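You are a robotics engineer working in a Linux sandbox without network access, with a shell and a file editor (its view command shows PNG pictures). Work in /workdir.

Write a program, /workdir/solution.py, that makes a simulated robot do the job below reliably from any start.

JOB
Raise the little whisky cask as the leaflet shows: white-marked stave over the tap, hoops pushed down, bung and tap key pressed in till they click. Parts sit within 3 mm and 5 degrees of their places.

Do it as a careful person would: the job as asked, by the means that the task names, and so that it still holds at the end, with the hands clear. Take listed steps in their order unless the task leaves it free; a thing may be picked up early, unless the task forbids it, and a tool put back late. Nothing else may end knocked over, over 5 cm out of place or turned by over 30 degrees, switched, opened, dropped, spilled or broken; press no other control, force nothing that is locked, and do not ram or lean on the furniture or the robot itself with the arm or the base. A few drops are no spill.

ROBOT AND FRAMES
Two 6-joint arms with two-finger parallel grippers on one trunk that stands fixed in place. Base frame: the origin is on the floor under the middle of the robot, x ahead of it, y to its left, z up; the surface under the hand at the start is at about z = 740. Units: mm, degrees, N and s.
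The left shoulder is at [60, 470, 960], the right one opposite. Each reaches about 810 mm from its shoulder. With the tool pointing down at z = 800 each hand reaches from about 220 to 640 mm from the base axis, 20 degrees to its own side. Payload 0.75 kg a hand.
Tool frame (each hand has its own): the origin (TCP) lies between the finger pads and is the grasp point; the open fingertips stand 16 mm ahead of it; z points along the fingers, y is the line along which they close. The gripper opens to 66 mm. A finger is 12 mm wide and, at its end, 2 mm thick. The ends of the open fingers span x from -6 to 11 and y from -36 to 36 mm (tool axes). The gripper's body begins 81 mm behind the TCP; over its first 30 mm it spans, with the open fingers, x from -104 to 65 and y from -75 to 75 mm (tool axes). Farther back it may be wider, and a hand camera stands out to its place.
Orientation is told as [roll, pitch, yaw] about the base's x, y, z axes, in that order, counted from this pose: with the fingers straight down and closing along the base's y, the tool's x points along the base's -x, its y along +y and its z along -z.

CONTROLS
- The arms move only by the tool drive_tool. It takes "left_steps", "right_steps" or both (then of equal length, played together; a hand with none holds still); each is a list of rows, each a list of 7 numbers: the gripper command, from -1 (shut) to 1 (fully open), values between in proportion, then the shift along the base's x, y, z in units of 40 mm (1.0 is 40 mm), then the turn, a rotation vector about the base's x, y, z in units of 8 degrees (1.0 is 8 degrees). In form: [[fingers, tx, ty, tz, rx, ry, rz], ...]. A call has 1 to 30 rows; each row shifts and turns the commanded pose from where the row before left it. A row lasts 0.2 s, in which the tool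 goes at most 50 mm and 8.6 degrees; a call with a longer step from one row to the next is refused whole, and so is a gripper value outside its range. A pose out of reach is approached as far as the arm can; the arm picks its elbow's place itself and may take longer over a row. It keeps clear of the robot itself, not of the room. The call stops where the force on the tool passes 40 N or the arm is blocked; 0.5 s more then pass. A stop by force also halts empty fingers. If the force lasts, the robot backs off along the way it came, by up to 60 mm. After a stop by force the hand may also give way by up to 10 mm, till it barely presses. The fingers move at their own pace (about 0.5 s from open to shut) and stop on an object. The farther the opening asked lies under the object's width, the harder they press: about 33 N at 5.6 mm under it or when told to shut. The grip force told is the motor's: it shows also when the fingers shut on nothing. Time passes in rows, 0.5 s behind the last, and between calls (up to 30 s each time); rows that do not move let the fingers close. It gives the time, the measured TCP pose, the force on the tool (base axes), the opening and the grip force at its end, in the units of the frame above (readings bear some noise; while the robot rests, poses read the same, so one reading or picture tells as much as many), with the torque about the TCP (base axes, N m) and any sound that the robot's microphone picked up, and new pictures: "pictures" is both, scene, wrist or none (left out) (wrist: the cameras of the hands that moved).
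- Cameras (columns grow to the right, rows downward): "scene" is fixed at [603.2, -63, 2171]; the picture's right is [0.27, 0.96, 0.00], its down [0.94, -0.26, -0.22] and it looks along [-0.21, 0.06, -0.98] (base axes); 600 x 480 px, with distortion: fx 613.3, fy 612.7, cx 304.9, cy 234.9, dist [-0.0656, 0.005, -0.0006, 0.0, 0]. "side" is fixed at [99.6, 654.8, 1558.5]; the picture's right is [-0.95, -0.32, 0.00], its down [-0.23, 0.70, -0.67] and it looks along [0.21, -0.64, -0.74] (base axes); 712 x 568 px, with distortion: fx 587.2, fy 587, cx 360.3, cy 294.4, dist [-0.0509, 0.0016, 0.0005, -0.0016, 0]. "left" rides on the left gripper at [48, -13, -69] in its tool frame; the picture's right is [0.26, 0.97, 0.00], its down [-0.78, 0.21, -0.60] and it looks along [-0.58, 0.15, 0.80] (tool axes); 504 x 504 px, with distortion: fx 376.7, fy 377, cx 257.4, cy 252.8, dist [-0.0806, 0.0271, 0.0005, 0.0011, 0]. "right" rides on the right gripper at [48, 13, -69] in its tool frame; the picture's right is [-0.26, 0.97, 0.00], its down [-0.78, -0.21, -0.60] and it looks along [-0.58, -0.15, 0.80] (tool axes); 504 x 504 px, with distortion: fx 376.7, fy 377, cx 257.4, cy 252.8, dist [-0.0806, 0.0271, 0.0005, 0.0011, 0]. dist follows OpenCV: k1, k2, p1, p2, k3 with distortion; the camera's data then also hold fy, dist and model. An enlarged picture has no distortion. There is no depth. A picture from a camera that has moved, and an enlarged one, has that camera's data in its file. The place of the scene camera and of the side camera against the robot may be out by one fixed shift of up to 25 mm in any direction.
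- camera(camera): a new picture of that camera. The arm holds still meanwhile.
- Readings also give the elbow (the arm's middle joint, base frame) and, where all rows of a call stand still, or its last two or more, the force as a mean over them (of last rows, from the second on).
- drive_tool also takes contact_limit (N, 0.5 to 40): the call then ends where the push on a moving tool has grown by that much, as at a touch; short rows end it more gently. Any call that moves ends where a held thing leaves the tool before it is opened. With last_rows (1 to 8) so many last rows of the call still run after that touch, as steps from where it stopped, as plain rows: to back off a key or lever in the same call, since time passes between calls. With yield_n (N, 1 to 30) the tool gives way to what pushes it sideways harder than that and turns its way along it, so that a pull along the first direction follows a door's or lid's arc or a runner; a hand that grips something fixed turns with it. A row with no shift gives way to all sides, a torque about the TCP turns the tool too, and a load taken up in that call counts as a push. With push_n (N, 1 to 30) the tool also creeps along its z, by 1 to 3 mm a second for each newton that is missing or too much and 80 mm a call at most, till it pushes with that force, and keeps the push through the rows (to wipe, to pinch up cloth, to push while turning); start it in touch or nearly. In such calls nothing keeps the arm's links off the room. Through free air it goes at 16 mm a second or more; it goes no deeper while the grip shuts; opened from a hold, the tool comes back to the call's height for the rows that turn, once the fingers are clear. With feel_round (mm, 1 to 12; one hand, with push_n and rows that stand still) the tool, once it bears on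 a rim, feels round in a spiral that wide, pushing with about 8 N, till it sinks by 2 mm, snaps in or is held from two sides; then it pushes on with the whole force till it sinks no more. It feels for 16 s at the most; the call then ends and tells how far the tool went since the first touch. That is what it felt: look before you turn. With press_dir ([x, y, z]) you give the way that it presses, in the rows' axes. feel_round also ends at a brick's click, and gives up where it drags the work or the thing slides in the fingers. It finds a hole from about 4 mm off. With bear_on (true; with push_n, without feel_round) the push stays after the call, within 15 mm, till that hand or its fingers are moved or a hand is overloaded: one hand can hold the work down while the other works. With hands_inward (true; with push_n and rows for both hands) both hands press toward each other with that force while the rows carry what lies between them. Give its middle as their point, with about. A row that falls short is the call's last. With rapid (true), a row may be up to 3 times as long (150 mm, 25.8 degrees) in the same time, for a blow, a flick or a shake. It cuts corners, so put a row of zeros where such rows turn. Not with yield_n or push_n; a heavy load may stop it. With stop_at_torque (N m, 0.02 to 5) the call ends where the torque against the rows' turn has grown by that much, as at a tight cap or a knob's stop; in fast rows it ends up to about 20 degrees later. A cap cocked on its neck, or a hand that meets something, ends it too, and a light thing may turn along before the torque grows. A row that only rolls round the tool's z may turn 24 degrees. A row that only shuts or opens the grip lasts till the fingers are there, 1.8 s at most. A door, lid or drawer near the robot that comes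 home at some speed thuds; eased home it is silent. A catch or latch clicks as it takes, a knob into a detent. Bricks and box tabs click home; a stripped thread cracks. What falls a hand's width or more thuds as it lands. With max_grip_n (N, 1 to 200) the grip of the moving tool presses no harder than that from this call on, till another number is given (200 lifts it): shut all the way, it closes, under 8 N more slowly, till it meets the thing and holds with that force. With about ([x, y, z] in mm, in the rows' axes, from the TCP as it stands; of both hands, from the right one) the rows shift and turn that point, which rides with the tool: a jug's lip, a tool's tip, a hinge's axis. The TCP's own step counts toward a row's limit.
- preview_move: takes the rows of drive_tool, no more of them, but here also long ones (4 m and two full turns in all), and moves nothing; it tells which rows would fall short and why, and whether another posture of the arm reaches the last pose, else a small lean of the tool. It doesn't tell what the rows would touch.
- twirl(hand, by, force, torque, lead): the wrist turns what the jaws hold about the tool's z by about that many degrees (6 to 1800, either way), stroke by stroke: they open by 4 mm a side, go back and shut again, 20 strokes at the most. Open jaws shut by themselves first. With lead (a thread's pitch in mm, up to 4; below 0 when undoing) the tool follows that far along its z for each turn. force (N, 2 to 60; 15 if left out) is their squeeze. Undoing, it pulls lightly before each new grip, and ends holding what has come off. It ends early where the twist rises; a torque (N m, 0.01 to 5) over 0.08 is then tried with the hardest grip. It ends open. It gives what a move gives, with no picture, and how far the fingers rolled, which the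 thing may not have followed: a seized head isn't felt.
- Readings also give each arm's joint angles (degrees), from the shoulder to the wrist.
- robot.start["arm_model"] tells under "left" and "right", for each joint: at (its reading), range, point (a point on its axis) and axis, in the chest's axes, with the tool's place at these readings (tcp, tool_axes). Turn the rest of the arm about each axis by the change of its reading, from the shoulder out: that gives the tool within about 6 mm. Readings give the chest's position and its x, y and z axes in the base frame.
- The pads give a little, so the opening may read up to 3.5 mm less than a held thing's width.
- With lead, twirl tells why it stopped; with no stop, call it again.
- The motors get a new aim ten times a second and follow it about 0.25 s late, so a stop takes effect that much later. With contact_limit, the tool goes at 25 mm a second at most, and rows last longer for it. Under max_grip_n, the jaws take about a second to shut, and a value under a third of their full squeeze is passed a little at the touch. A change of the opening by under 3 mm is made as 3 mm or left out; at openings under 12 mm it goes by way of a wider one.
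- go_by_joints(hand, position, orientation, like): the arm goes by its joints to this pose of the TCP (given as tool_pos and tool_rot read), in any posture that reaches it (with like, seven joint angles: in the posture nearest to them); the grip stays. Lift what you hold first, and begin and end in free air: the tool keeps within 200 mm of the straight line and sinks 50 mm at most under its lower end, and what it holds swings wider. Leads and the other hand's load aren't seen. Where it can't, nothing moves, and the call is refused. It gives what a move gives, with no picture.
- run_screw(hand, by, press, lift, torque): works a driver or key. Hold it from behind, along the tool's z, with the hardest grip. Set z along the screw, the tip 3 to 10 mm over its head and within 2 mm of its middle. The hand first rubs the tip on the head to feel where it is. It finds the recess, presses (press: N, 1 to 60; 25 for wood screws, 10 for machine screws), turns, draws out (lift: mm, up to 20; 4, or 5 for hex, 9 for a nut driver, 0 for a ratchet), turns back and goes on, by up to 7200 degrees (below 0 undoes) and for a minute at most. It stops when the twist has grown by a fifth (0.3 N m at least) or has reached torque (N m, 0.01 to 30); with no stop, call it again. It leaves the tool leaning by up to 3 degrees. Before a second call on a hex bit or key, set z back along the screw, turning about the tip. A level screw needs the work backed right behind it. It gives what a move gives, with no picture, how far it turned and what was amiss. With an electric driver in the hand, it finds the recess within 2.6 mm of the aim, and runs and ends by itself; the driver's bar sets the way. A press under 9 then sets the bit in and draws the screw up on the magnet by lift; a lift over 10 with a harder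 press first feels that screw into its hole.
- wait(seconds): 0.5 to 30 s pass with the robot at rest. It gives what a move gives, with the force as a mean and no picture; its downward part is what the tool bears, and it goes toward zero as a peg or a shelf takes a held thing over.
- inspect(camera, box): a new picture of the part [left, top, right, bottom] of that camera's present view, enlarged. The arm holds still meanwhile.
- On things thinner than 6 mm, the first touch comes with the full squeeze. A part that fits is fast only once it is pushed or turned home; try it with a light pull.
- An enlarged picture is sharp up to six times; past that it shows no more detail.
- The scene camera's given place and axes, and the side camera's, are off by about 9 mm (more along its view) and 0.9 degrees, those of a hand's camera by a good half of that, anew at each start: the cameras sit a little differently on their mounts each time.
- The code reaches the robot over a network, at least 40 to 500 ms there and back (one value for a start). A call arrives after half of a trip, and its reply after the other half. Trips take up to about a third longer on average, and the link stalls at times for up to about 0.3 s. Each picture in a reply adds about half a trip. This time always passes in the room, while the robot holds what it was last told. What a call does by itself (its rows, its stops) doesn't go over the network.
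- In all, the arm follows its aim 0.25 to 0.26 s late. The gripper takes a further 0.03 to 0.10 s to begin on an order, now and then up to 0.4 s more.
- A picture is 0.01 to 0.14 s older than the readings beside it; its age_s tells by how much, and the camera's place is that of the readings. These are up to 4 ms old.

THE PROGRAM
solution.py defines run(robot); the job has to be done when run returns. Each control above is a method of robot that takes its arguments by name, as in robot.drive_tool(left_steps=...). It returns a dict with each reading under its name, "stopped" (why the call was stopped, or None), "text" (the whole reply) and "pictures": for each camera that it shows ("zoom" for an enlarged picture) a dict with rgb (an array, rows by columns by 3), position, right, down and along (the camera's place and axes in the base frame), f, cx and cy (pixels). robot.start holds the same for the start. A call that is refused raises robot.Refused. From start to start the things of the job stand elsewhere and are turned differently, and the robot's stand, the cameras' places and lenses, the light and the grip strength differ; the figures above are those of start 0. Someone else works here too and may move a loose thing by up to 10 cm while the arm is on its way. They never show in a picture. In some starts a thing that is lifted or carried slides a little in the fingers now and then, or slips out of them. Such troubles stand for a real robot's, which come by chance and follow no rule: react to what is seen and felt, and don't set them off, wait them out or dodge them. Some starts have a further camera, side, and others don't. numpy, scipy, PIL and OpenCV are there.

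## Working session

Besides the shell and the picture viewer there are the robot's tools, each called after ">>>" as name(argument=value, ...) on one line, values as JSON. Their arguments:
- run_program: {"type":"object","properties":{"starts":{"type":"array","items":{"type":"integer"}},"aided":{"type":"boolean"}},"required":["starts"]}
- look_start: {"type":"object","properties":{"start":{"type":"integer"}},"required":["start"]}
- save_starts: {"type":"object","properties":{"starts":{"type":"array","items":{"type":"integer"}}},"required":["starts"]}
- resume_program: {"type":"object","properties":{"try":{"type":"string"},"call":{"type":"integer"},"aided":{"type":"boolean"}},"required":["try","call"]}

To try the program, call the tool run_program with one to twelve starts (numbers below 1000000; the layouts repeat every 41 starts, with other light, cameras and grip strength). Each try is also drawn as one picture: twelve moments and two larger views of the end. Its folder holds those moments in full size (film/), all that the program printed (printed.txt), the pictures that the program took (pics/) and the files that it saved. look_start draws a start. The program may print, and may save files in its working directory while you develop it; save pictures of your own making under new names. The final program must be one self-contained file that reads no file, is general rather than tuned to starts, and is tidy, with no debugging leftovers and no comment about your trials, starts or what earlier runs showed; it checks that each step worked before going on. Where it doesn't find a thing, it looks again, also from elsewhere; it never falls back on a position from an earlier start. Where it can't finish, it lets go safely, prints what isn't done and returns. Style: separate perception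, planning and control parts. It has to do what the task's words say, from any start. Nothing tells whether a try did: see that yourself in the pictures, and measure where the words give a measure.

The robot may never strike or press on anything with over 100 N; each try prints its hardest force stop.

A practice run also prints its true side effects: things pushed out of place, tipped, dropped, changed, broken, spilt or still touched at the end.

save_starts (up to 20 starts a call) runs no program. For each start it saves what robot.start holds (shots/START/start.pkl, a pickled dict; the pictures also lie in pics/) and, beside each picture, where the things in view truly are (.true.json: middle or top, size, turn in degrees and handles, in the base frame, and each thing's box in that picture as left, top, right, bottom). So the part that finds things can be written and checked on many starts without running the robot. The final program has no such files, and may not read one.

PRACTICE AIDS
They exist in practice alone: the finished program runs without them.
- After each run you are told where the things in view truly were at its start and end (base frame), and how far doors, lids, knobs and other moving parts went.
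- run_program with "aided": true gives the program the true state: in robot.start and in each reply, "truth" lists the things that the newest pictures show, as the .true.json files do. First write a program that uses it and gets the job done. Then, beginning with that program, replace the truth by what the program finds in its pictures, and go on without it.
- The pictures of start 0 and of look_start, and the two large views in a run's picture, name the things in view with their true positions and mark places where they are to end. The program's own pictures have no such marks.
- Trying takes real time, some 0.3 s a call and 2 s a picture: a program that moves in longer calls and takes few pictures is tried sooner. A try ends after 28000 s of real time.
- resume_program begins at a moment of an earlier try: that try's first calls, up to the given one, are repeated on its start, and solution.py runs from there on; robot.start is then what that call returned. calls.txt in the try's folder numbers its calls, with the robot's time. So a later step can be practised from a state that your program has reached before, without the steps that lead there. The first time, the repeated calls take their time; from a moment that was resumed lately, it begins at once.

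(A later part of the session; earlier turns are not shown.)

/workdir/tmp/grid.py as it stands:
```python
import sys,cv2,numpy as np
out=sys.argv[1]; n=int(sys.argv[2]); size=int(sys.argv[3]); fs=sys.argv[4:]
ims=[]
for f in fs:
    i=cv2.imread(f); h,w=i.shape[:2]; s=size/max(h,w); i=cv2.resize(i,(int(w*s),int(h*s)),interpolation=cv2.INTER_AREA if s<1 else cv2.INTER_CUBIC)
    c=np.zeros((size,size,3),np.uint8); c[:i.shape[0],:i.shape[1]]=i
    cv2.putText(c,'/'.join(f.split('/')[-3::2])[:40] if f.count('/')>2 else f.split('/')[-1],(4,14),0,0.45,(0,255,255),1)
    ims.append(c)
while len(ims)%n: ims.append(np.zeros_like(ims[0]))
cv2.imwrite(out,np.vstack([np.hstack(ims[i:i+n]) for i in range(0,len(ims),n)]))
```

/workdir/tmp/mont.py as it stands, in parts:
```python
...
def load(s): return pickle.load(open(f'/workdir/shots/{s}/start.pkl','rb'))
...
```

```bash
cd /workdir && head -1 runs/005_start2/printed.txt; grep -E '^\(\(|^start' runs/005_start2/printed.txt | head -78 | sed 's/ None//; s/65.9//; s/, /,/g' | cut -c1-150
```

```text
/workdir/runs/005_start2 True 2 3.13.15 (main, Aug  5 2026, 12:25:43) [GCC 15.3.0]
start 0.0 [305.5,177.6,1062.3] [0.6,0.6,-0.1] [-0.5,-0.4,1.0] [49.9,4.9,0.0,83.6,0.1,92.4,49.7] 
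((0,0,0),1,(0,0,0),0.49) 0.8 [305.8,177.8,1062.3] [0.6,0.5,-0.1] [1.3,-1.0,1.8] [49.9,4.9,0.0,83.6,0.0,92.4,49.7] 
((0,0,0),1,(0,0,0),0.4) 1.5 [305.8,177.8,1062.3] [0.6,0.5,-0.1] [1.7,-1.4,1.5] [49.9,4.9,0.0,83.6,0.0,92.4,49.7] 
((40,0,0),2,(0,0,0),0.65) 2.5 [343.7,179.0,1062.4] [0.5,0.4,-0.1] [-2.7,3.1,-2.8] [45.7,9.7,0.0,77.2,0.0,93.7,45.6] 
((0,0,0),3,(0,0,0),0.74) 3.6 [344.8,178.3,1062.4] [0.4,0.4,-0.1] [-2.4,2.7,-1.9] [45.7,9.9,0.0,77.0,0.0,93.8,45.6] 
((-40,0,0),2,(0,0,0),0.66) 4.6 [307.4,175.7,1058.7] [1.1,0.9,-0.3] [2.9,-4.0,2.4] [50.0,5.8,0.0,83.1,0.0,92.5,49.6] 
((0,0,0),3,(0,0,0),0.74) 5.7 [307.1,176.0,1058.2] [1.1,0.9,-0.3] [3.5,-3.6,2.2] [50.0,5.7,0.0,83.2,0.0,92.5,49.6] 
((1,0,0),1,(0,0,0),0.78) 6.5 [307.2,175.9,1058.2] [1.1,0.9,-0.3] [3.7,-3.7,1.6] [50.0,5.7,0.0,83.2,0.0,92.4,49.6] 
((1,0,0),1,(0,0,0),0.41) 7.2 [307.2,175.9,1058.2] [1.1,0.9,-0.3] [1.8,-3.9,0.8] [50.0,5.7,0.0,83.2,0.0,92.4,49.6] 
((1,0,0),1,(0,0,0),0.38) 8.0 [307.4,176.0,1058.2] [1.1,0.9,-0.2] [0.1,-1.1,-1.2] [49.9,5.7,0.0,83.2,0.0,92.4,49.6] 
((1,0,0),1,(0,0,0),0.38) 8.7 [308.5,176.8,1058.3] [1.1,0.9,-0.2] [-0.2,-0.3,0.1] [49.8,5.7,0.0,83.2,0.0,92.4,49.5] 
((1,0,0),1,(0,0,0),0.39) 9.5 [309.1,177.4,1058.3] [1.1,0.9,-0.2] [-1.1,0.4,-1.9] [49.6,5.7,0.0,83.2,0.0,92.4,49.4] 
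((1,0,0),1,(0,0,0),0.38) 10.2 [309.9,177.0,1059.4] [0.9,0.7,-0.2] [-1.1,1.3,-2.1] [49.6,5.7,0.0,83.0,0.0,92.4,49.3] 
((1,0,0),1,(0,0,0),0.44) 11.0 [309.9,177.0,1059.4] [0.9,0.7,-0.2] [-1.0,1.9,-2.1] [49.6,5.7,0.0,83.0,0.0,92.4,49.3] 
((1,0,0),1,(0,0,0),0.87) 11.8 [311.8,177.3,1060.9] [0.7,0.5,-0.2] [-3.2,2.4,-2.5] [49.3,5.7,0.0,82.7,0.0,92.4,49.1] 
((-1,0,0),1,(0,0,0),0.47) 12.5 [311.8,177.3,1060.9] [0.7,0.5,-0.2] [-1.7,1.3,-1.8] [49.3,5.7,0.0,82.7,0.0,92.4,49.1] 
((-1,0,0),1,(0,0,0),0.46) 13.3 [311.7,177.3,1060.9] [0.7,0.5,-0.2] [-1.1,2.3,-2.6] [49.3,5.7,0.0,82.7,0.0,92.5,49.1] 
((-1,0,0),1,(0,0,0),0.44) 14.0 [311.7,177.3,1061.0] [0.7,0.5,-0.1] [0.5,0.2,-0.2] [49.4,5.7,0.0,82.7,0.0,92.5,49.2] 
((-1,0,0),1,(0,0,0),0.42) 14.8 [310.7,176.6,1061.0] [0.7,0.5,-0.1] [1.7,-1.2,0.1] [49.5,5.7,0.0,82.7,0.0,92.5,49.3] 
((-1,0,0),1,(0,0,0),0.43) 15.5 [310.4,176.9,1060.2] [0.8,0.6,-0.1] [2.9,-2.8,1.5] [49.5,5.7,0.0,82.8,0.0,92.5,49.3] 
((-1,0,0),1,(0,0,0),0.4) 16.3 [309.3,177.3,1058.5] [1.1,0.8,-0.1] [3.4,-4.1,1.9] [49.6,5.7,0.0,83.2,0.0,92.5,49.4] 
((-1,0,0),1,(0,0,0),0.78) 17.0 [308.6,177.0,1058.2] [1.1,0.9,-0.1] [3.3,-4.7,1.7] [49.7,5.7,0.0,83.3,0.0,92.5,49.5] 
((-1,0,0),1,(0,0,0),0.41) 17.8 [307.5,177.6,1057.8] [1.1,0.9,-0.1] [4.6,-3.5,1.9] [49.8,5.5,0.0,83.6,0.0,92.4,49.6] 
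((0,1,0),1,(0,0,0),0.43) 18.5 [307.2,178.1,1057.8] [1.1,0.9,-0.1] [3.3,-4.0,1.9] [49.8,5.4,0.0,83.8,0.0,92.3,49.6] 
((0,1,0),1,(0,0,0),0.45) 19.3 [307.1,178.1,1057.7] [1.1,0.9,-0.1] [2.3,-3.6,2.1] [49.8,5.4,0.0,83.8,0.0,92.3,49.6] 
((0,1,0),1,(0,0,0),0.44) 20.0 [306.8,178.5,1057.8] [1.1,0.8,-0.1] [3.2,-4.0,0.9] [49.8,5.3,0.0,83.9,0.0,92.2,49.6] 
((0,1,0),1,(0,0,0),0.46) 20.8 [305.9,179.5,1057.7] [1.1,0.9,-0.2] [2.9,-4.9,1.4] [49.8,5.0,0.0,84.2,0.0,92.2,49.5] 
((0,1,0),1,(0,0,0),0.48) 21.6 [306.3,179.9,1057.7] [1.1,0.9,-0.2] [3.0,-3.8,0.5] [49.7,5.0,0.0,84.2,0.0,92.2,49.4] 
((0,1,0),1,(0,0,0),0.88) 22.3 [306.5,180.6,1058.7] [1.0,0.8,-0.2] [3.9,-3.6,1.6] [49.6,4.8,0.0,84.3,0.0,92.2,49.3] 
((0,1,0),1,(0,0,0),0.41) 23.0 [306.7,182.1,1058.6] [1.1,0.8,-0.2] [3.0,-3.9,1.3] [49.4,4.7,0.0,84.5,0.0,92.2,49.2] 
((0,1,0),1,(0,0,0),0.42) 23.8 [306.6,183.4,1058.4] [1.1,0.9,-0.2] [3.4,-4.2,1.9] [49.3,4.5,0.0,84.7,0.0,92.2,49.1] 
((0,-1,0),1,(0,0,0),0.43) 24.6 [306.6,183.4,1058.3] [1.1,0.9,-0.2] [2.2,-3.1,1.0] [49.3,4.5,0.0,84.7,0.0,92.2,49.1] 
((0,-1,0),1,(0,0,0),0.38) 25.3 [306.6,183.4,1058.3] [1.1,0.9,-0.2] [2.0,-1.9,0.3] [49.3,4.5,0.0,84.7,0.0,92.2,49.1] 
((0,-1,0),1,(0,0,0),0.39) 26.1 [306.6,183.4,1058.3] [1.1,0.9,-0.2] [0.0,-0.5,-0.6] [49.3,4.5,0.0,84.7,0.0,92.2,49.1] 
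((0,-1,0),1,(0,0,0),0.39) 26.8 [306.1,183.0,1058.3] [1.1,0.9,-0.1] [-1.3,1.0,-1.8] [49.4,4.5,0.0,84.7,0.0,92.2,49.2] 
((0,-1,0),1,(0,0,0),0.82) 27.6 [305.5,182.7,1058.4] [1.1,0.9,-0.1] [-0.3,0.3,-1.4] [49.5,4.5,0.0,84.7,0.0,92.2,49.3] 
((0,-1,0),1,(0,0,0),0.47) 28.3 [305.4,181.6,1059.6] [0.9,0.7,-0.1] [-0.9,2.2,-1.0] [49.6,4.5,0.0,84.5,0.0,92.2,49.4] 
((0,-1,0),1,(0,0,0),0.43) 29.1 [305.4,180.3,1061.1] [0.7,0.6,-0.1] [-2.2,2.6,-2.1] [49.8,4.5,0.0,84.3,0.0,92.2,49.6] 
((0,-1,0),1,(0,0,0),0.43) 29.8 [305.0,179.4,1061.5] [0.7,0.5,-0.1] [-2.5,2.7,-2.7] [49.9,4.5,0.0,84.1,0.0,92.2,49.7] 
((0,0,-40),2,(0,0,0),0.59) 30.8 [305.4,179.0,1026.1] [0.3,0.2,-0.2] [0.5,-0.1,1.4] [49.9,4.6,0.0,90.9,0.0,85.0,49.7] 
((0,0,0),3,(0,0,0),0.61) 31.9 [305.5,179.0,1025.4] [0.3,0.2,-0.2] [0.5,-0.4,1.6] [49.9,4.6,0.0,91.0,0.0,84.9,49.7] 
((0,0,1),1,(0,0,0),0.8) 32.6 [305.5,179.0,1025.4] [0.3,0.2,-0.2] [-1.6,1.0,0.8] [49.9,4.6,0.0,91.0,0.0,84.9,49.6] 
((0,0,1),1,(0,0,0),0.46) 33.4 [305.0,179.4,1024.9] [0.5,0.4,-0.2] [-2.6,2.7,-1.2] [49.9,4.7,0.0,91.0,0.0,85.0,49.7] 
((0,0,1),1,(0,0,0),0.43) 34.2 [304.9,179.6,1024.9] [0.6,0.4,-0.2] [-1.9,3.3,-2.2] [49.9,4.7,0.0,91.0,0.0,85.1,49.7] 
((0,0,1),1,(0,0,0),0.42) 34.9 [304.9,179.5,1026.2] [0.6,0.4,-0.2] [-3.6,3.5,-1.0] [49.9,4.7,0.0,90.7,0.0,85.3,49.7] 
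((0,0,1),1,(0,0,0),0.45) 35.7 [305.2,179.3,1027.2] [0.6,0.4,-0.2] [-2.5,2.1,-2.4] [49.9,4.7,0.0,90.5,0.0,85.6,49.7] 
((0,0,1),1,(0,0,0),0.84) 36.4 [304.8,179.7,1027.3] [0.7,0.5,-0.2] [-2.8,3.5,-1.1] [49.9,4.7,0.0,90.4,0.0,85.7,49.7] 
((0,0,1),1,(0,0,0),0.46) 37.2 [304.9,179.4,1028.3] [0.7,0.5,-0.2] [-1.4,2.7,-1.0] [49.9,4.7,0.0,90.3,0.0,85.9,49.7] 
((0,0,1),1,(0,0,0),0.82) 37.9 [305.1,179.1,1029.5] [0.6,0.5,-0.2] [-2.9,2.3,-2.7] [49.9,4.8,0.0,89.9,0.0,86.1,49.7] 
((0,0,1),1,(0,0,0),0.46) 38.7 [305.5,179.1,1031.5] [0.6,0.4,-0.2] [-2.0,2.6,-2.5] [49.9,4.8,0.0,89.6,0.0,86.4,49.7] 
((0,0,1),1,(0,0,0),0.45) 39.4 [305.3,179.3,1031.7] [0.7,0.5,-0.2] [-2.2,2.8,-2.5] [49.9,4.8,0.0,89.5,0.0,86.6,49.7] 
((0,0,-1),1,(0,0,0),0.47) 40.2 [305.3,179.3,1031.7] [0.7,0.5,-0.2] [-1.8,1.2,-0.8] [49.9,4.8,0.0,89.5,0.0,86.6,49.7] 
((0,0,-1),1,(0,0,0),0.47) 40.9 [305.3,179.2,1031.7] [0.7,0.5,-0.2] [-0.6,0.2,0.5] [49.9,4.8,0.0,89.5,0.0,86.6,49.7] 
((0,0,-1),1,(0,0,0),0.44) 41.7 [305.7,178.8,1031.7] [0.5,0.4,-0.2] [-0.1,0.8,1.0] [49.9,4.8,0.0,89.5,0.0,86.4,49.7] 
((0,0,-1),1,(0,0,0),0.44) 42.4 [305.8,178.8,1030.7] [0.5,0.4,-0.2] [-0.4,-1.3,1.5] [49.9,4.8,0.0,89.8,0.0,86.2,49.7] 
((0,0,-1),1,(0,0,0),0.87) 43.2 [305.7,178.5,1029.8] [0.5,0.3,-0.2] [1.1,-0.7,1.3] [49.9,4.8,0.0,89.9,0.0,86.0,49.7] 
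((0,0,-1),1,(0,0,0),0.41) 44.0 [305.7,178.6,1028.4] [0.5,0.3,-0.2] [1.2,-1.9,2.3] [49.9,4.8,0.0,90.2,0.0,85.7,49.7] 
((0,0,-1),1,(0,0,0),0.41) 44.7 [305.9,178.5,1027.5] [0.4,0.3,-0.2] [0.8,-0.8,1.9] [49.9,4.8,0.0,90.3,0.0,85.4,49.7] 
((0,0,-1),1,(0,0,0),0.4) 45.5 [305.9,178.5,1027.5] [0.4,0.3,-0.2] [0.3,-0.7,1.4] [49.9,4.8,0.0,90.3,0.0,85.4,49.7] 
((0,0,-1),1,(0,0,0),0.41) 46.2 [306.0,178.3,1027.0] [0.3,0.2,-0.2] [0.8,-0.4,1.8] [49.9,4.8,0.0,90.4,0.0,85.2,49.7] 
((0,0,-1),1,(0,0,0),0.43) 47.0 [306.3,178.3,1026.9] [0.3,0.2,-0.2] [-0.1,0.3,1.1] [49.9,4.8,0.0,90.5,0.0,85.1,49.7] 
((0,0,0),1,(1,0,0),0.45) 47.7 [305.6,177.7,1024.9] [0.8,0.2,-0.1] [-0.4,1.3,-0.8] [50.1,5.0,0.0,90.5,-0.3,85.2,50.0] 
((0,0,0),1,(1,0,0),0.87) 48.5 [304.2,179.0,1022.7] [2.2,0.7,0.0] [-2.9,3.0,-1.3] [50.4,5.6,0.0,90.2,-0.8,86.3,50.4] 
((0,0,0),1,(1,0,0),0.46) 49.2 [304.0,179.3,1023.2] [3.2,0.4,0.0] [-2.2,3.6,-2.3] [50.9,6.0,0.0,89.7,-1.7,87.1,50.9] 
((0,0,0),1,(1,0,0),0.41) 50.0 [304.2,178.9,1022.5] [4.0,0.6,0.0] [-2.0,3.5,-2.3] [51.1,6.6,0.0,89.0,-2.0,87.9,51.1] 
((0,0,0),1,(1,0,0),0.43) 50.7 [304.5,178.7,1022.9] [5.2,0.4,0.0] [-2.8,3.2,-1.5] [51.5,7.2,0.0,88.2,-2.9,89.0,51.6] 
((0,0,0),1,(1,0,0),0.45) 51.5 [304.1,178.6,1023.2] [6.3,0.7,0.0] [-1.4,3.3,-2.3] [51.8,7.8,0.0,87.4,-3.3,90.1,51.9] 
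((0,0,0),1,(-1,0,0),0.43) 52.2 [304.5,176.7,1021.9] [5.9,0.6,0.0] [1.7,-2.4,1.9] [51.8,7.9,0.0,87.5,-3.2,89.6,52.0] 
((0,0,0),1,(-1,0,0),0.45) 53.0 [304.2,175.5,1017.7] [5.4,0.7,0.0] [2.9,-5.0,1.9] [51.8,7.9,0.0,88.3,-2.8,88.5,51.9] 
((0,0,0),1,(-1,0,0),0.93) 53.7 [304.5,176.3,1018.6] [4.3,0.7,-0.2] [2.6,-4.6,0.4] [51.4,7.3,0.0,88.9,-2.2,87.7,51.3] 
((0,0,0),1,(-1,0,0),0.44) 54.5 [305.4,175.4,1018.0] [3.3,1.0,-0.2] [4.0,-3.8,-0.1] [50.9,7.1,0.0,89.2,-1.3,86.9,50.7] 
((0,0,0),1,(-1,0,0),0.45) 55.2 [305.6,175.5,1018.3] [2.5,0.9,-0.2] [4.1,-4.4,1.5] [50.6,6.7,0.0,89.7,-0.9,86.2,50.4] 
((0,0,0),1,(-1,0,0),0.45) 56.0 [305.5,175.6,1018.7] [1.5,0.9,-0.4] [3.5,-3.8,1.5] [50.3,6.1,0.0,90.3,-0.2,85.3,49.9] 
((0,0,0),1,(0,0,1),0.49) 56.8 [305.6,176.6,1018.5] [1.0,0.8,0.5] [1.6,-1.9,0.6] [50.1,5.7,0.0,90.9,0.0,84.7,50.5] 
((0,0,0),1,(0,0,1),0.44) 57.6 [305.5,177.0,1018.3] [1.0,0.9,1.6] [2.8,-2.2,-0.5] [50.0,5.7,0.0,90.9,0.1,84.8,51.4] 
((0,0,0),1,(0,0,1),0.43) 58.3 [305.5,177.0,1018.3] [1.0,0.9,2.7] [2.9,-3.0,0.1] [50.0,5.7,0.0,90.9,0.1,84.8,52.6] 
((0,0,0),1,(0,0,1),0.83) 59.1 [305.3,177.2,1018.3] [1.1,0.9,3.6] [2.6,-4.0,0.8] [50.0,5.7,0.0,90.9,0.1,84.8,53.5] 
((0,0,0),1,(0,0,-1),0.46) 59.8 [305.3,177.2,1018.3] [1.1,0.9,3.2] [1.4,-2.3,0.1] [50.0,5.7,0.0,90.9,0.1,84.8,53.1] 
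```

```bash
cd /workdir && mkdir -p src && cat > src/kin0.py <<'E'
import numpy as np, time, pickle
from scipy.spatial.transform import Rotation as Ro
R0=np.diag([-1.,1,-1])
def Rof(rpy): return Ro.from_euler('xyz',rpy,degrees=True).as_matrix()@R0
def rpy_of(R): return Ro.from_matrix(R@R0).as_euler('xyz',degrees=True)
def rv(v): return Ro.from_rotvec(v,degrees=True).as_matrix()
def logR(R): return Ro.from_matrix(R).as_rotvec(degrees=True)
CAM={'left':(np.array([48,-13,-69.]),np.array([[0.26,0.97,0],[-0.78,0.21,-0.6],[-0.58,0.15,0.8]]).T),
     'right':(np.array([48,13,-69.]),np.array([[-0.26,0.97,0],[-0.78,-0.21,-0.6],[-0.58,-0.15,0.8]]).T)}
class Simple:
    def __init__(s,robot):
        s.robot=robot; s.r=robot.start; s.log=[]
        s.cmd={h:(np.array(s.r[h+'_tool_pos']),Rof(s.r[h+'_tool_rot'])) for h in ('left','right')}
        s.g={'left':1,'right':1}
    def go(s,h,p,R,v=25,w=7,**k):
        p=np.array(p,float); p0,Ra=s.cmd[h]; d=p-p0; a=logR(R@Ra.T)
        n=int(max(1,np.ceil(np.linalg.norm(d)/v),np.ceil(np.linalg.norm(a)/w)))
        rows=[[s.g[h]]+list(d/40/n)+list(a/8/n)]*n
        for i in range(0,n,30):
            s.r=s.robot.drive_tool(**{h+'_steps':rows[i:i+30]},**k)
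            if s.r['stopped']: print('STOP',s.r['stopped'])
        s.cmd[h]=(p,R); s.show(h); return s.r
    def show(s,h):
        r=s.r; print(h,r['time_s'],r[h+'_tool_pos'],r[h+'_tool_rot'],r[h+'_ft_force'],r[h+'_joint angles'],r[h+'_gripper_width'],r['stopped'])
    def pic(s,c,box=None):
        r=s.robot.camera(camera=c) if box is None else s.robot.inspect(camera=c,box=box)
        s.log.append((c,box,r)); return r
    def save(s): pickle.dump(s.log,open('log.pkl','wb'))
    def lookat(s,h,tgt,dist,rpy):
        R=Rof(rpy); c,C=CAM[h]
        ax=R@C@np.array([0,-0.3,1.]); ax/=np.linalg.norm(ax)
        return s.go(h,np.array(tgt)-ax*dist-R@c,R)
E
cat src/kin0.py > solution.py; cat >> solution.py <<'E'
def run(robot):
    S=Simple(robot)
    C=[411,-20,850]
    S.go('left',[300,330,1080],Rof([0,0,0]))
    for d,rpy in ((300,[0,0,0]),(280,[0,0,60]),(280,[0,0,110]),(300,[10,-20,60]),(280,[20,-35,40])):
        S.lookat('right',C,d,rpy); r=S.pic('right')
        r=S.pic('right',[120,10,400,290])
    print(r.get('truth'))
    S.lookat('right',[330,-20,800],220,[0,-35,20]); S.pic('right'); S.pic('right',[170,60,340,230])
    S.go('right',[300,-250,1050],Rof([0,0,0]))
    for t in ([240,-290,750],[430,-330,750],[480,-330,750]):
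        S.lookat('right',t,230,[0,0,0]); r=S.pic('right'); S.pic('right',[170,60,340,230])
        print([t for t in r['truth'] if 'stave' not in t['name']])
    S.go('right',[300,-250,1050],Rof([0,0,0]))
    for t,d,rpy in (([411,170,830],220,[0,0,0]),([411,130,830],230,[0,0,-60]),([411,130,830],230,[-25,0,-90]),([411,300,830],250,[-25,0,-90]),([299,151,760],200,[0,-20,-30]),([293,317,750],200,[0,0,-30])):
        S.lookat('left',t,d,rpy); S.pic('left'); S.pic('left',[150,40,360,250])
    S.go('left',[300,330,1080],Rof([0,0,0]))
    S.lookat('right',[411,130,830],330,[20,0,90]); S.pic('right'); S.pic('right',[150,40,360,250])
    S.save()
E
```

```text
(no output)
```

>>> run_program(starts=[2], aided=true)

```text
start 2: the program ran to its end; ended at 45 s after 52 calls; force stops 0; side effects: none; picture: runs/006_start2/film.png
truly, at the start (base frame, mm): marked tap stave middle [411.0, 130.0, 815.0], turned 0.0 degrees; oak stave middle [475.0, 315.0, 815.0], turned 0.0 degrees; oak stave middle [475.0, 278.0, 815.0], turned 0.0 degrees; oak stave middle [475.0, 241.0, 815.0], turned 0.0 degrees; oak stave middle [475.0, 204.0, 815.0], turned 0.0 degrees; oak stave middle [475.0, 167.0, 815.0], turned 0.0 degrees; oak stave middle [475.0, 130.0, 815.0], turned 0.0 degrees; oak stave middle [411.0, 315.0, 815.0], turned 0.0 degrees; oak stave middle [411.0, 278.0, 815.0], turned 0.0 degrees; oak stave middle [411.0, 241.0, 815.0], turned 0.0 degrees; oak stave middle [411.0, 204.0, 815.0], turned 0.0 degrees; oak stave middle [411.0, 167.0, 815.0], turned 0.0 degrees; large hoop middle [359.0, -194.0, 747.0], turned 78.0 degrees; medium hoop middle [532.0, -196.0, 747.0], turned 21.0 degrees; small hoop middle [293.0, 317.0, 747.0], turned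 0.0 degrees; cask lid middle [299.0, 151.0, 757.0], turned 95.0 degrees
truly, at the end (base frame, mm): marked tap stave middle [411.0, 130.0, 815.0], turned 0.0 degrees; oak stave middle [475.0, 315.0, 815.0], turned 0.0 degrees; oak stave middle [475.0, 278.0, 815.0], turned 0.0 degrees; oak stave middle [475.0, 241.0, 815.0], turned 0.0 degrees; oak stave middle [475.0, 204.0, 815.0], turned 0.0 degrees; oak stave middle [475.0, 167.0, 815.0], turned 0.0 degrees; oak stave middle [475.0, 130.0, 815.0], turned 0.0 degrees; oak stave middle [411.0, 315.0, 815.0], turned 0.0 degrees; oak stave middle [411.0, 278.0, 815.0], turned 0.0 degrees; oak stave middle [411.0, 241.0, 815.0], turned 0.0 degrees; oak stave middle [411.0, 204.0, 815.0], turned 0.0 degrees; oak stave middle [411.0, 167.0, 815.0], turned 0.0 degrees; large hoop middle [359.0, -194.0, 747.0], turned 78.0 degrees; medium hoop middle [532.0, -196.0, 747.0], turned 21.0 degrees; small hoop middle [293.0, 317.0, 747.0], turned 0.0 degrees; cask lid middle [299.0, 151.0, 757.0], turned 95.0 degrees
oot_top_z': [740.0, 774.0]}]
right 21.8 [369.1, -352.2, 911.9] [0.3, 0.2, 0.0] [-3.1, -1.3, -0.9] [20.7, 1.8, 0.0, 117.4, 0.5, 60.9, 20.5] 65.9 None
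[{'name': 'large hoop', 'centre': [359.0, -194.0, 747.0], 'size': [131.0, 131.0, 14.0], 'yaw': 78.0, 'tilt': 0, 'foot_top_z': [740.0, 754.0]}, {'name': 'medium hoop', 'centre': [532.0, -196.0, 747.0], 'size': [124.0, 124.0, 14.0], 'yaw': 21.0, 'tilt': 0, 'foot_top_z': [740.0, 754.0]}, {'name': 'small hoop', 'centre': [293.0, 317.0, 747.0], 'size': [117.0, 117.0, 14.0], 'yaw': 0.0, 'tilt': 0, 'foot_top_z': [740.0, 754.0]}, {'name': 'cask lid', 'centre': [299.0, 151.0, 757.0], 'size': [112.0, 112.0, 34.0], 'yaw': 95.0, 'tilt': 0, 'foot_top_z': [740.0, 774.0]}]
right 22.9 [419.0, -350.0, 911.3] [0.4, 0.2, 0.0] [-2.6, -0.9, -0.2] [18.3, 10.0, 0.0, 106.6, 0.5, 63.6, 18.0] 65.9 None
[{'name': 'large hoop', 'centre': [359.0, -194.0, 747.0], 'size': [131.0, 131.0, 14.0], 'yaw': 78.0, 'tilt': 0, 'foot_top_z': [740.0, 754.0]}, {'name': 'medium hoop', 'centre': [532.0, -196.0, 747.0], 'size': [124.0, 124.0, 14.0], 'yaw': 21.0, 'tilt': 0, 'foot_top_z': [740.0, 754.0]}, {'name': 'small hoop', 'centre': [293.0, 317.0, 747.0], 'size': [117.0, 117.0, 14.0], 'yaw': 0.0, 'tilt': 0, 'foot_top_z': [740.0, 754.0]}, {'name': 'cask lid', 'centre': [299.0, 151.0, 757.0], 'size': [112.0, 112.0, 34.0], 'yaw': 95.0, 'tilt': 0, 'foot_top_z': [740.0, 774.0]}]
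right 25.7 [270.1, -276.0, 1058.3] [-0.2, 0.8, 0.1] [-0.4, 0.3, -2.2] [42.4, -13.3, 0.0, 104.7, 0.4, 89.4, 42.2] 65.9 None
left 28.0 [384.4, 168.4, 966.7] [-0.1, 0.3, -0.2] [-3.1, 2.5, -0.5] [42.8, 18.1, 0.0, 83.5, 0.3, 78.6, 42.5] 65.9 None
left 30.5 [389.6, 153.9, 975.2] [-1.2, 0.4, -59.7] [-2.7, 2.4, 0.2] [43.4, 20.9, 0.0, 77.6, 1.0, 82.3, -16.5] 65.9 None
left 32.5 [463.3, 155.8, 961.9] [-24.5, 0.2, -87.2] [-4.0, 2.6, -1.5] [32.6, 58.5, 0.0, 16.5, 16.7, 124.3, -47.5] 65.9 None
left 34.8 [469.1, 332.2, 975.8] [-26.2, 0.3, -87.6] [7.2, -2.4, -0.1] [15.2, 33.7, 0.0, 60.4, 7.9, 111.0, -71.2] 65.9 None
left 38.1 [239.4, 178.1, 869.6] [-0.1, -20.5, -27.6] [-0.2, -0.9, 2.0] [65.6, 0.7, 0.0, 131.7, -22.9, 33.3, 55.6] 65.9 None
left 40.0 [268.6, 322.1, 870.2] [0.9, -0.5, -28.2] [0.1, -1.3, -0.8] [36.1, -6.2, 0.0, 136.8, -1.3, 49.2, 8.6] 65.9 None
left 42.5 [292.9, 328.6, 1079.1] [1.2, -0.5, 1.2] [-1.5, 0.7, -2.1] [32.2, -16.1, 0.0, 103.5, -1.3, 93.0, 33.3] 65.9 None
right 45.1 [381.7, -82.8, 1070.7] [13.1, 4.6, 53.8] [-2.9, -2.3, -0.6] [45.4, 47.1, 0.0, 14.2, 14.9, 124.3, -0.1] 65.9 None
```

```bash
cd /workdir && ls runs/006_start2/pics/*.png | xargs -n1 basename | tr '\n' ' '; grep -E '^(right|left|STOP)' runs/006_start2/printed.txt | head -8; P=runs/006_start2/pics; python3 tmp/grid.py tmp/a.png 4 480 $(ls $P/*.png | sed -n 5,16p);  python3 tmp/grid.py tmp/b.png 4 480 $(ls $P/*.png | sed -n '17,22p;23,28p'); python3 tmp/grid.py tmp/c.png 4 480 $(ls $P/*.png | sed -n '29,40p')
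```

```text
000_left.png 000_right.png 000_scene.png 000_side.png 003_right.png 004_zoom.png 007_right.png 008_zoom.png 010_right.png 011_zoom.png 013_right.png 014_zoom.png 017_right.png 018_zoom.png 020_right.png 021_zoom.png 025_right.png 026_zoom.png 028_right.png 029_zoom.png 032_right.png 033_zoom.png 037_left.png 038_zoom.png 040_left.png 041_zoom.png 043_left.png 044_zoom.png 047_left.png 048_zoom.png 050_left.png 051_zoom.png 054_left.png 055_zoom.png 059_right.png 060_zoom.png left 2.0 [302.3, 328.4, 1082.4] [-0.4, -0.2, 0.2] [2.6, -2.2, 0.6] [30.2, -15.0, 0.0, 101.8, 0.2, 92.9, 30.4] 65.9 None
right 3.5 [333.1, -31.8, 1075.6] [-0.1, 0.2, 0.2] [-0.5, -2.7, -0.8] [58.0, 45.7, 0.0, 14.7, 0.2, 119.8, 57.9] 65.9 None
right 6.0 [352.3, -75.9, 1047.1] [0.9, 1.7, 59.8] [5.1, 6.5, 2.6] [53.2, 30.2, 0.0, 48.7, 0.7, 102.9, -6.6] 65.9 None
right 8.4 [388.1, -90.8, 1057.5] [1.6, 0.0, 110.1] [-3.7, -5.1, -3.0] [48.8, 34.3, 0.0, 39.6, 0.8, 107.5, -61.1] 65.9 None
right 10.7 [346.3, -162.2, 1039.2] [10.9, -18.7, 60.5] [3.9, 3.4, 1.6] [39.1, 2.7, 0.0, 93.4, 17.9, 71.3, -27.1] 65.9 None
right 12.2 [308.2, -180.0, 986.8] [20.3, -33.8, 40.7] [2.8, 2.2, -0.8] [38.3, -11.2, 0.0, 125.5, 36.3, 38.5, -32.1] 65.9 None
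right 14.4 [204.7, -79.1, 910.8] [-0.2, -34.9, 20.6] [-0.4, -3.1, -0.4] [83.9, 9.3, 0.0, 115.7, -44.2, 47.3, 91.9] 65.9 None
right 17.4 [271.6, -276.4, 1060.8] [-0.4, 0.3, 0.0] [0.4, -0.9, -1.6] [42.5, -13.4, 0.0, 104.3, 0.0, 89.6, 42.5] 65.9 None
```

View /workdir/tmp/a.png

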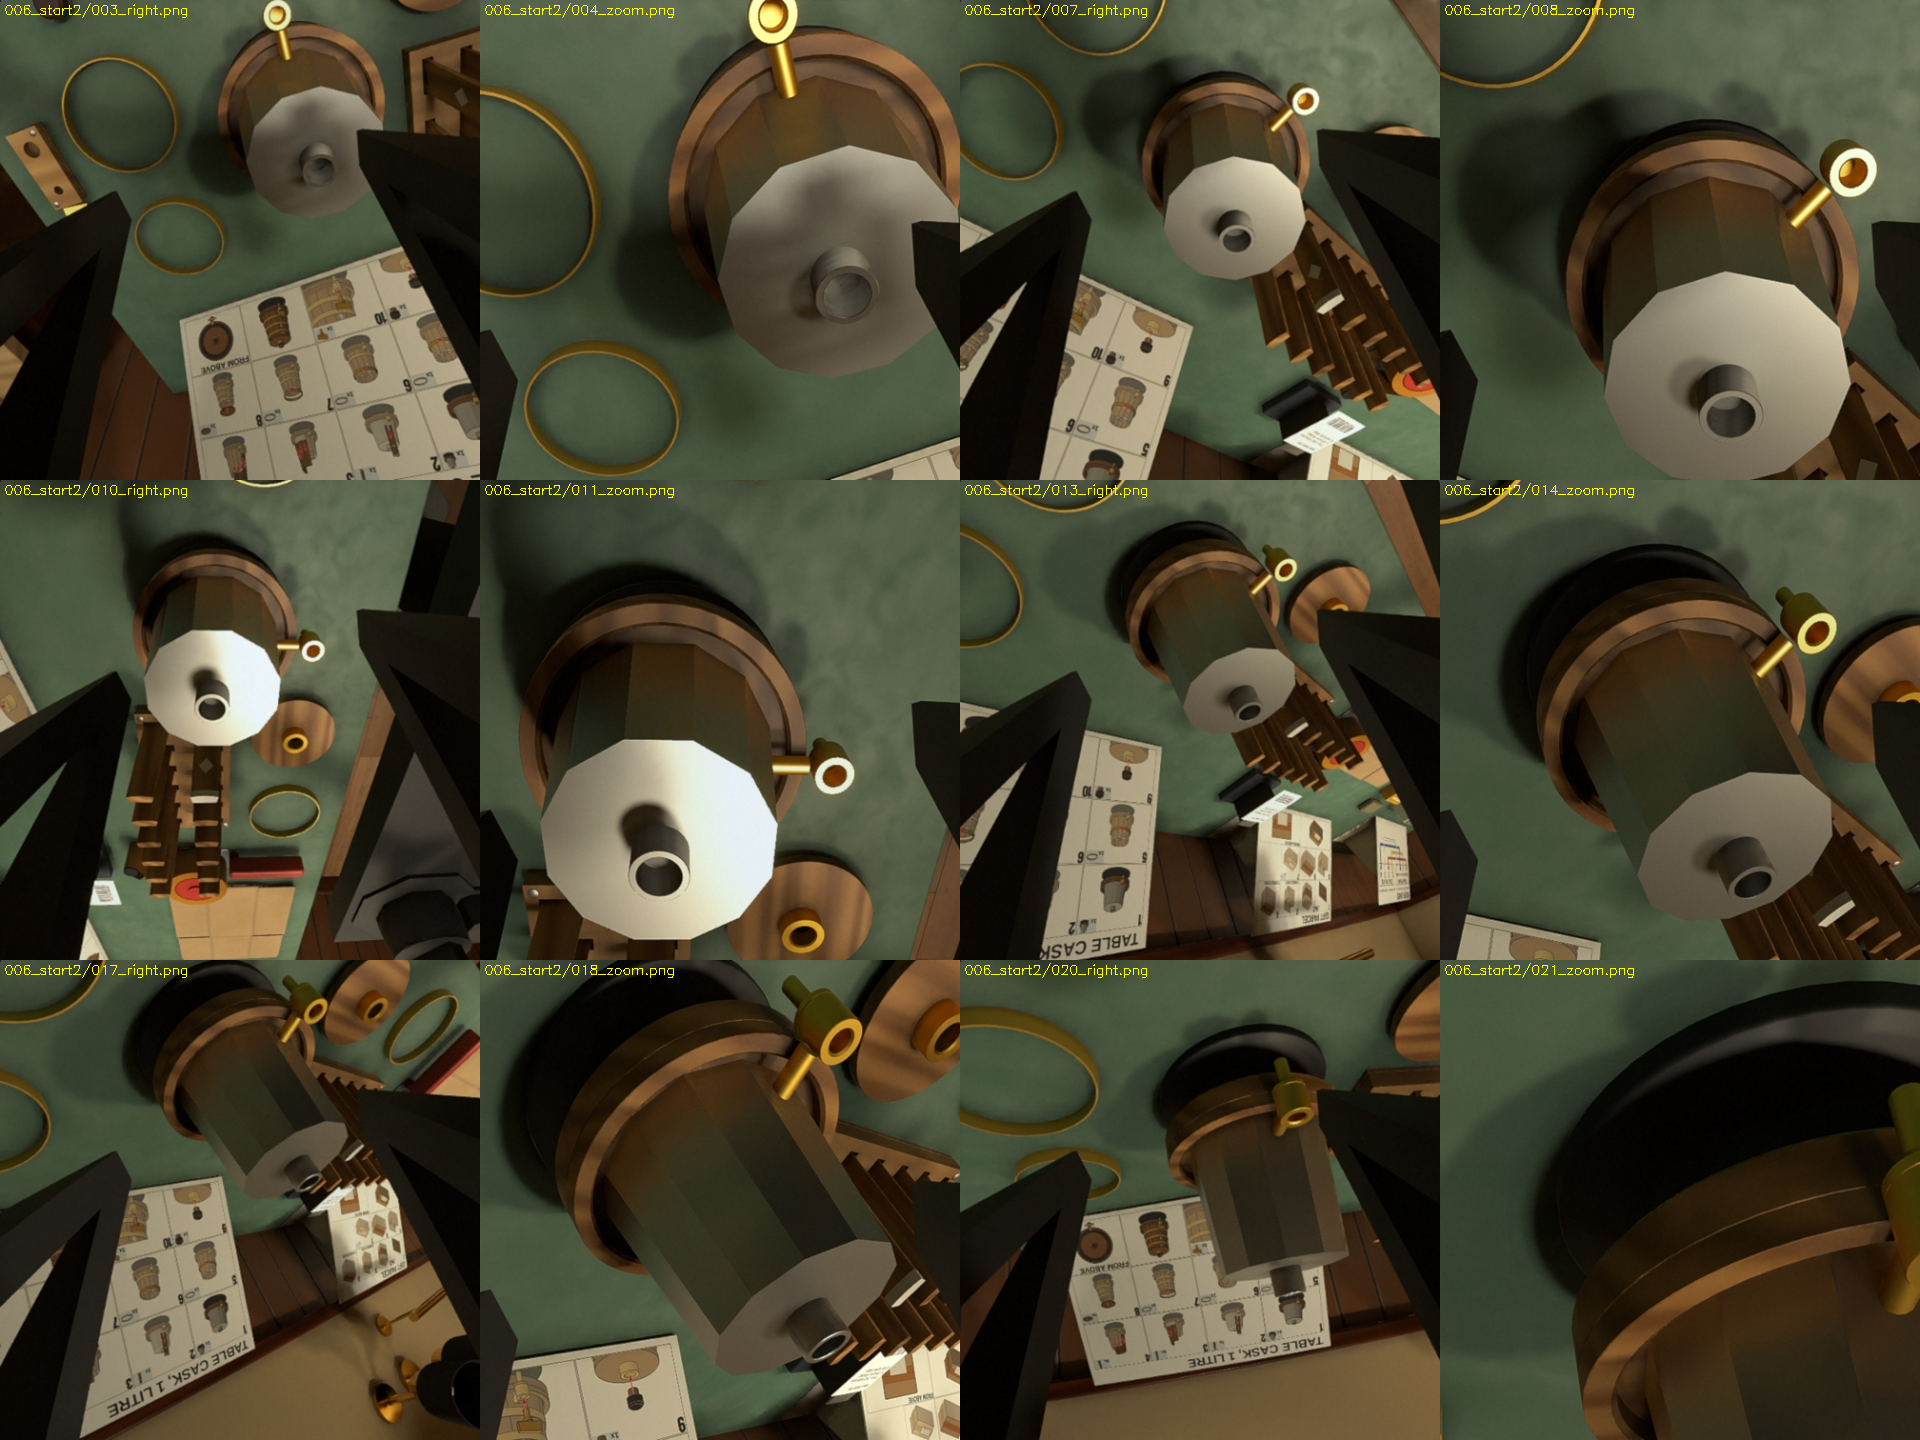

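View /workdir/tmp/b.png

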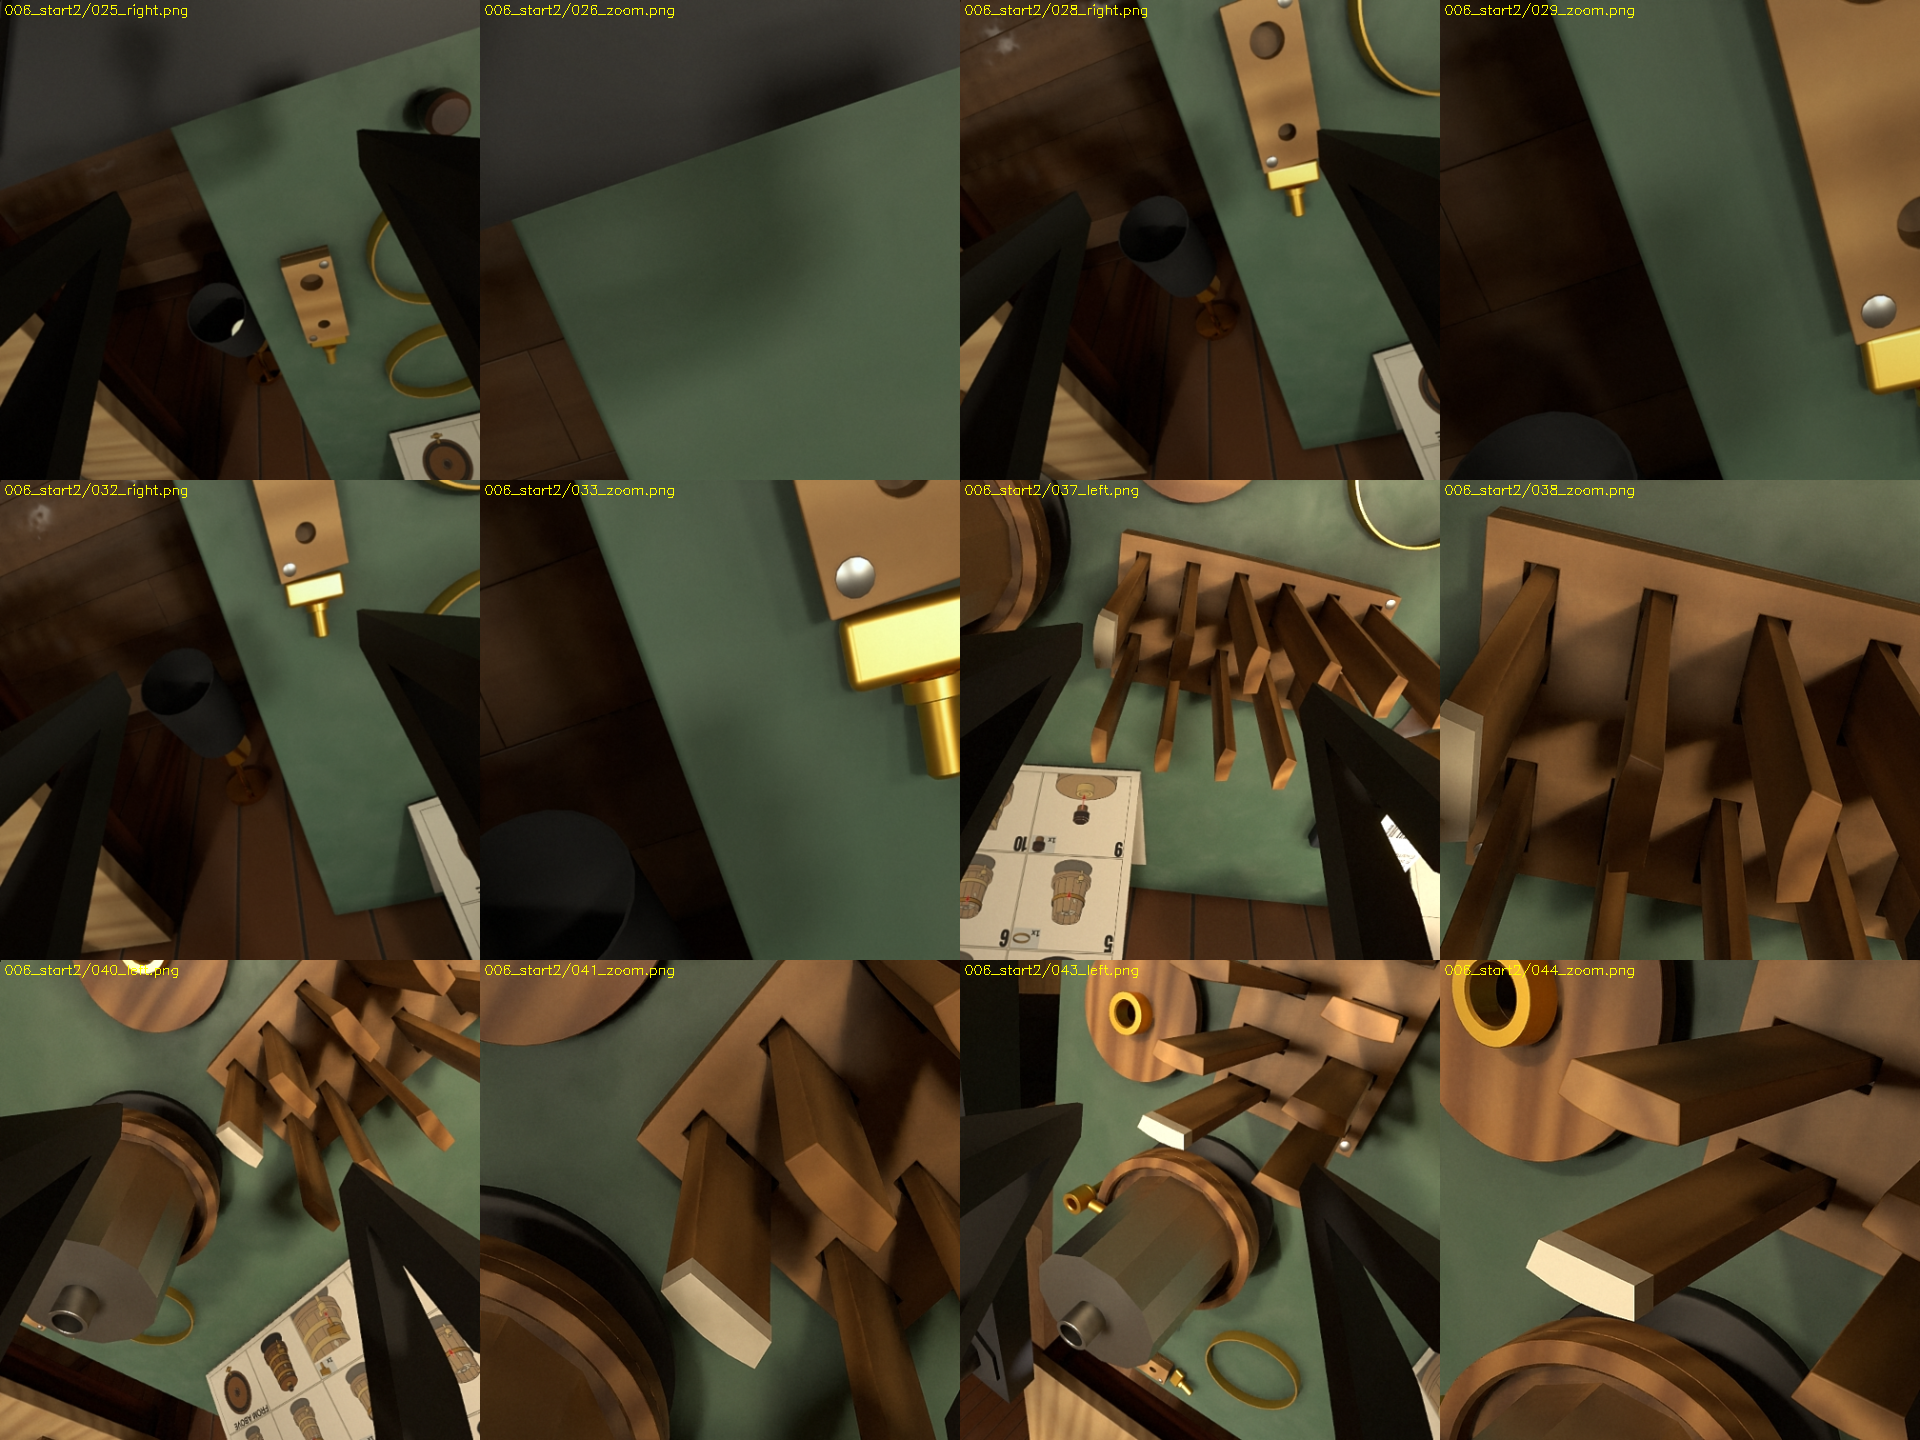

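```bash
cd /workdir && cat > tmp/tri.py <<'E'
import json,numpy as np,cv2,pickle
def cam(f): return json.load(open(f))
def ray(c,u,v):
    K=np.array([[c['f'],0,c['cx']],[0,c.get('fy',c['f']),c['cy']],[0,0,1]])
    p=cv2.undistortPoints(np.array([[[u,v]]],float),K,np.array(c.get('dist',[0]*5),float))[0,0]
    d=np.array(c['right'])*p[0]+np.array(c['down'])*p[1]+np.array(c['along']); return np.array(c['position']),d/np.linalg.norm(d)
def atz(c,u,v,z):
    o,d=ray(c,u,v); return o+d*(z-o[2])/d[2]
def near(c,u,v,xy):
    o,d=ray(c,u,v); t=np.dot(np.array(xy)-o[:2],d[:2])/np.dot(d[:2],d[:2]); return o+d*t
np.set_printoptions(precision=1,suppress=True)
z=cam('runs/004_start2/pics/010_zoom.json')
m=atz(z,88,248,885); print('marked top',m); off=m-[411,130,885]
f=atz(z,256,378,748)-off; print('foot',f)
for xy in ([411,-20],[421,-20],[431,-20],[441,-20]):
    c=np.array(xy)+off[:2]
    print(xy,'neck',near(z,251,36,c)-off,'linertop',near(z,251,75,c)-off,'rim',near(z,250,262,c)-off,'tap',near(z,423,263,c-[92,0])-off)
s=cam('shots/0/pics/000_scene.json')
m=atz(s,361,226,885); print(m); off=m-[361,131,885]
print(atz(s,298,236,935)-off,atz(s,288,206,830)-off,atz(s,171,279,755)-off)
E
python3 tmp/tri.py; python3 tmp/grid.py tmp/a.png 2 700 runs/006_start2/pics/008_zoom.png runs/006_start2/pics/018_zoom.png
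```

```text
marked top [418.3 142.6 885. ]
foot [396.    6.6 748. ]
[411, -20] neck [411.6 -19.7 911.6] linertop [411.6 -19.7 892.5] rim [411.9 -19.6 793.9] tap [324.2 -18.1 818.2]
[421, -20] neck [413.5 -23.6 909.5] linertop [413.5 -23.6 890.2] rim [413.7 -23.5 791.2] tap [325.4 -21.3 816.1]
[431, -20] neck [415.4 -27.5 907.4] linertop [415.4 -27.5 888. ] rim [415.6 -27.4 788.5] tap [326.6 -24.5 813.9]
[441, -20] neck [417.3 -31.4 905.3] linertop [417.2 -31.4 885.8] rim [417.5 -31.3 785.8] tap [327.8 -27.8 811.8]
[337.3 137.5 885. ]
[356.5  -8.3 935. ] [260.2  -6.2 830. ] [ 336.2 -312.9  755. ]
```

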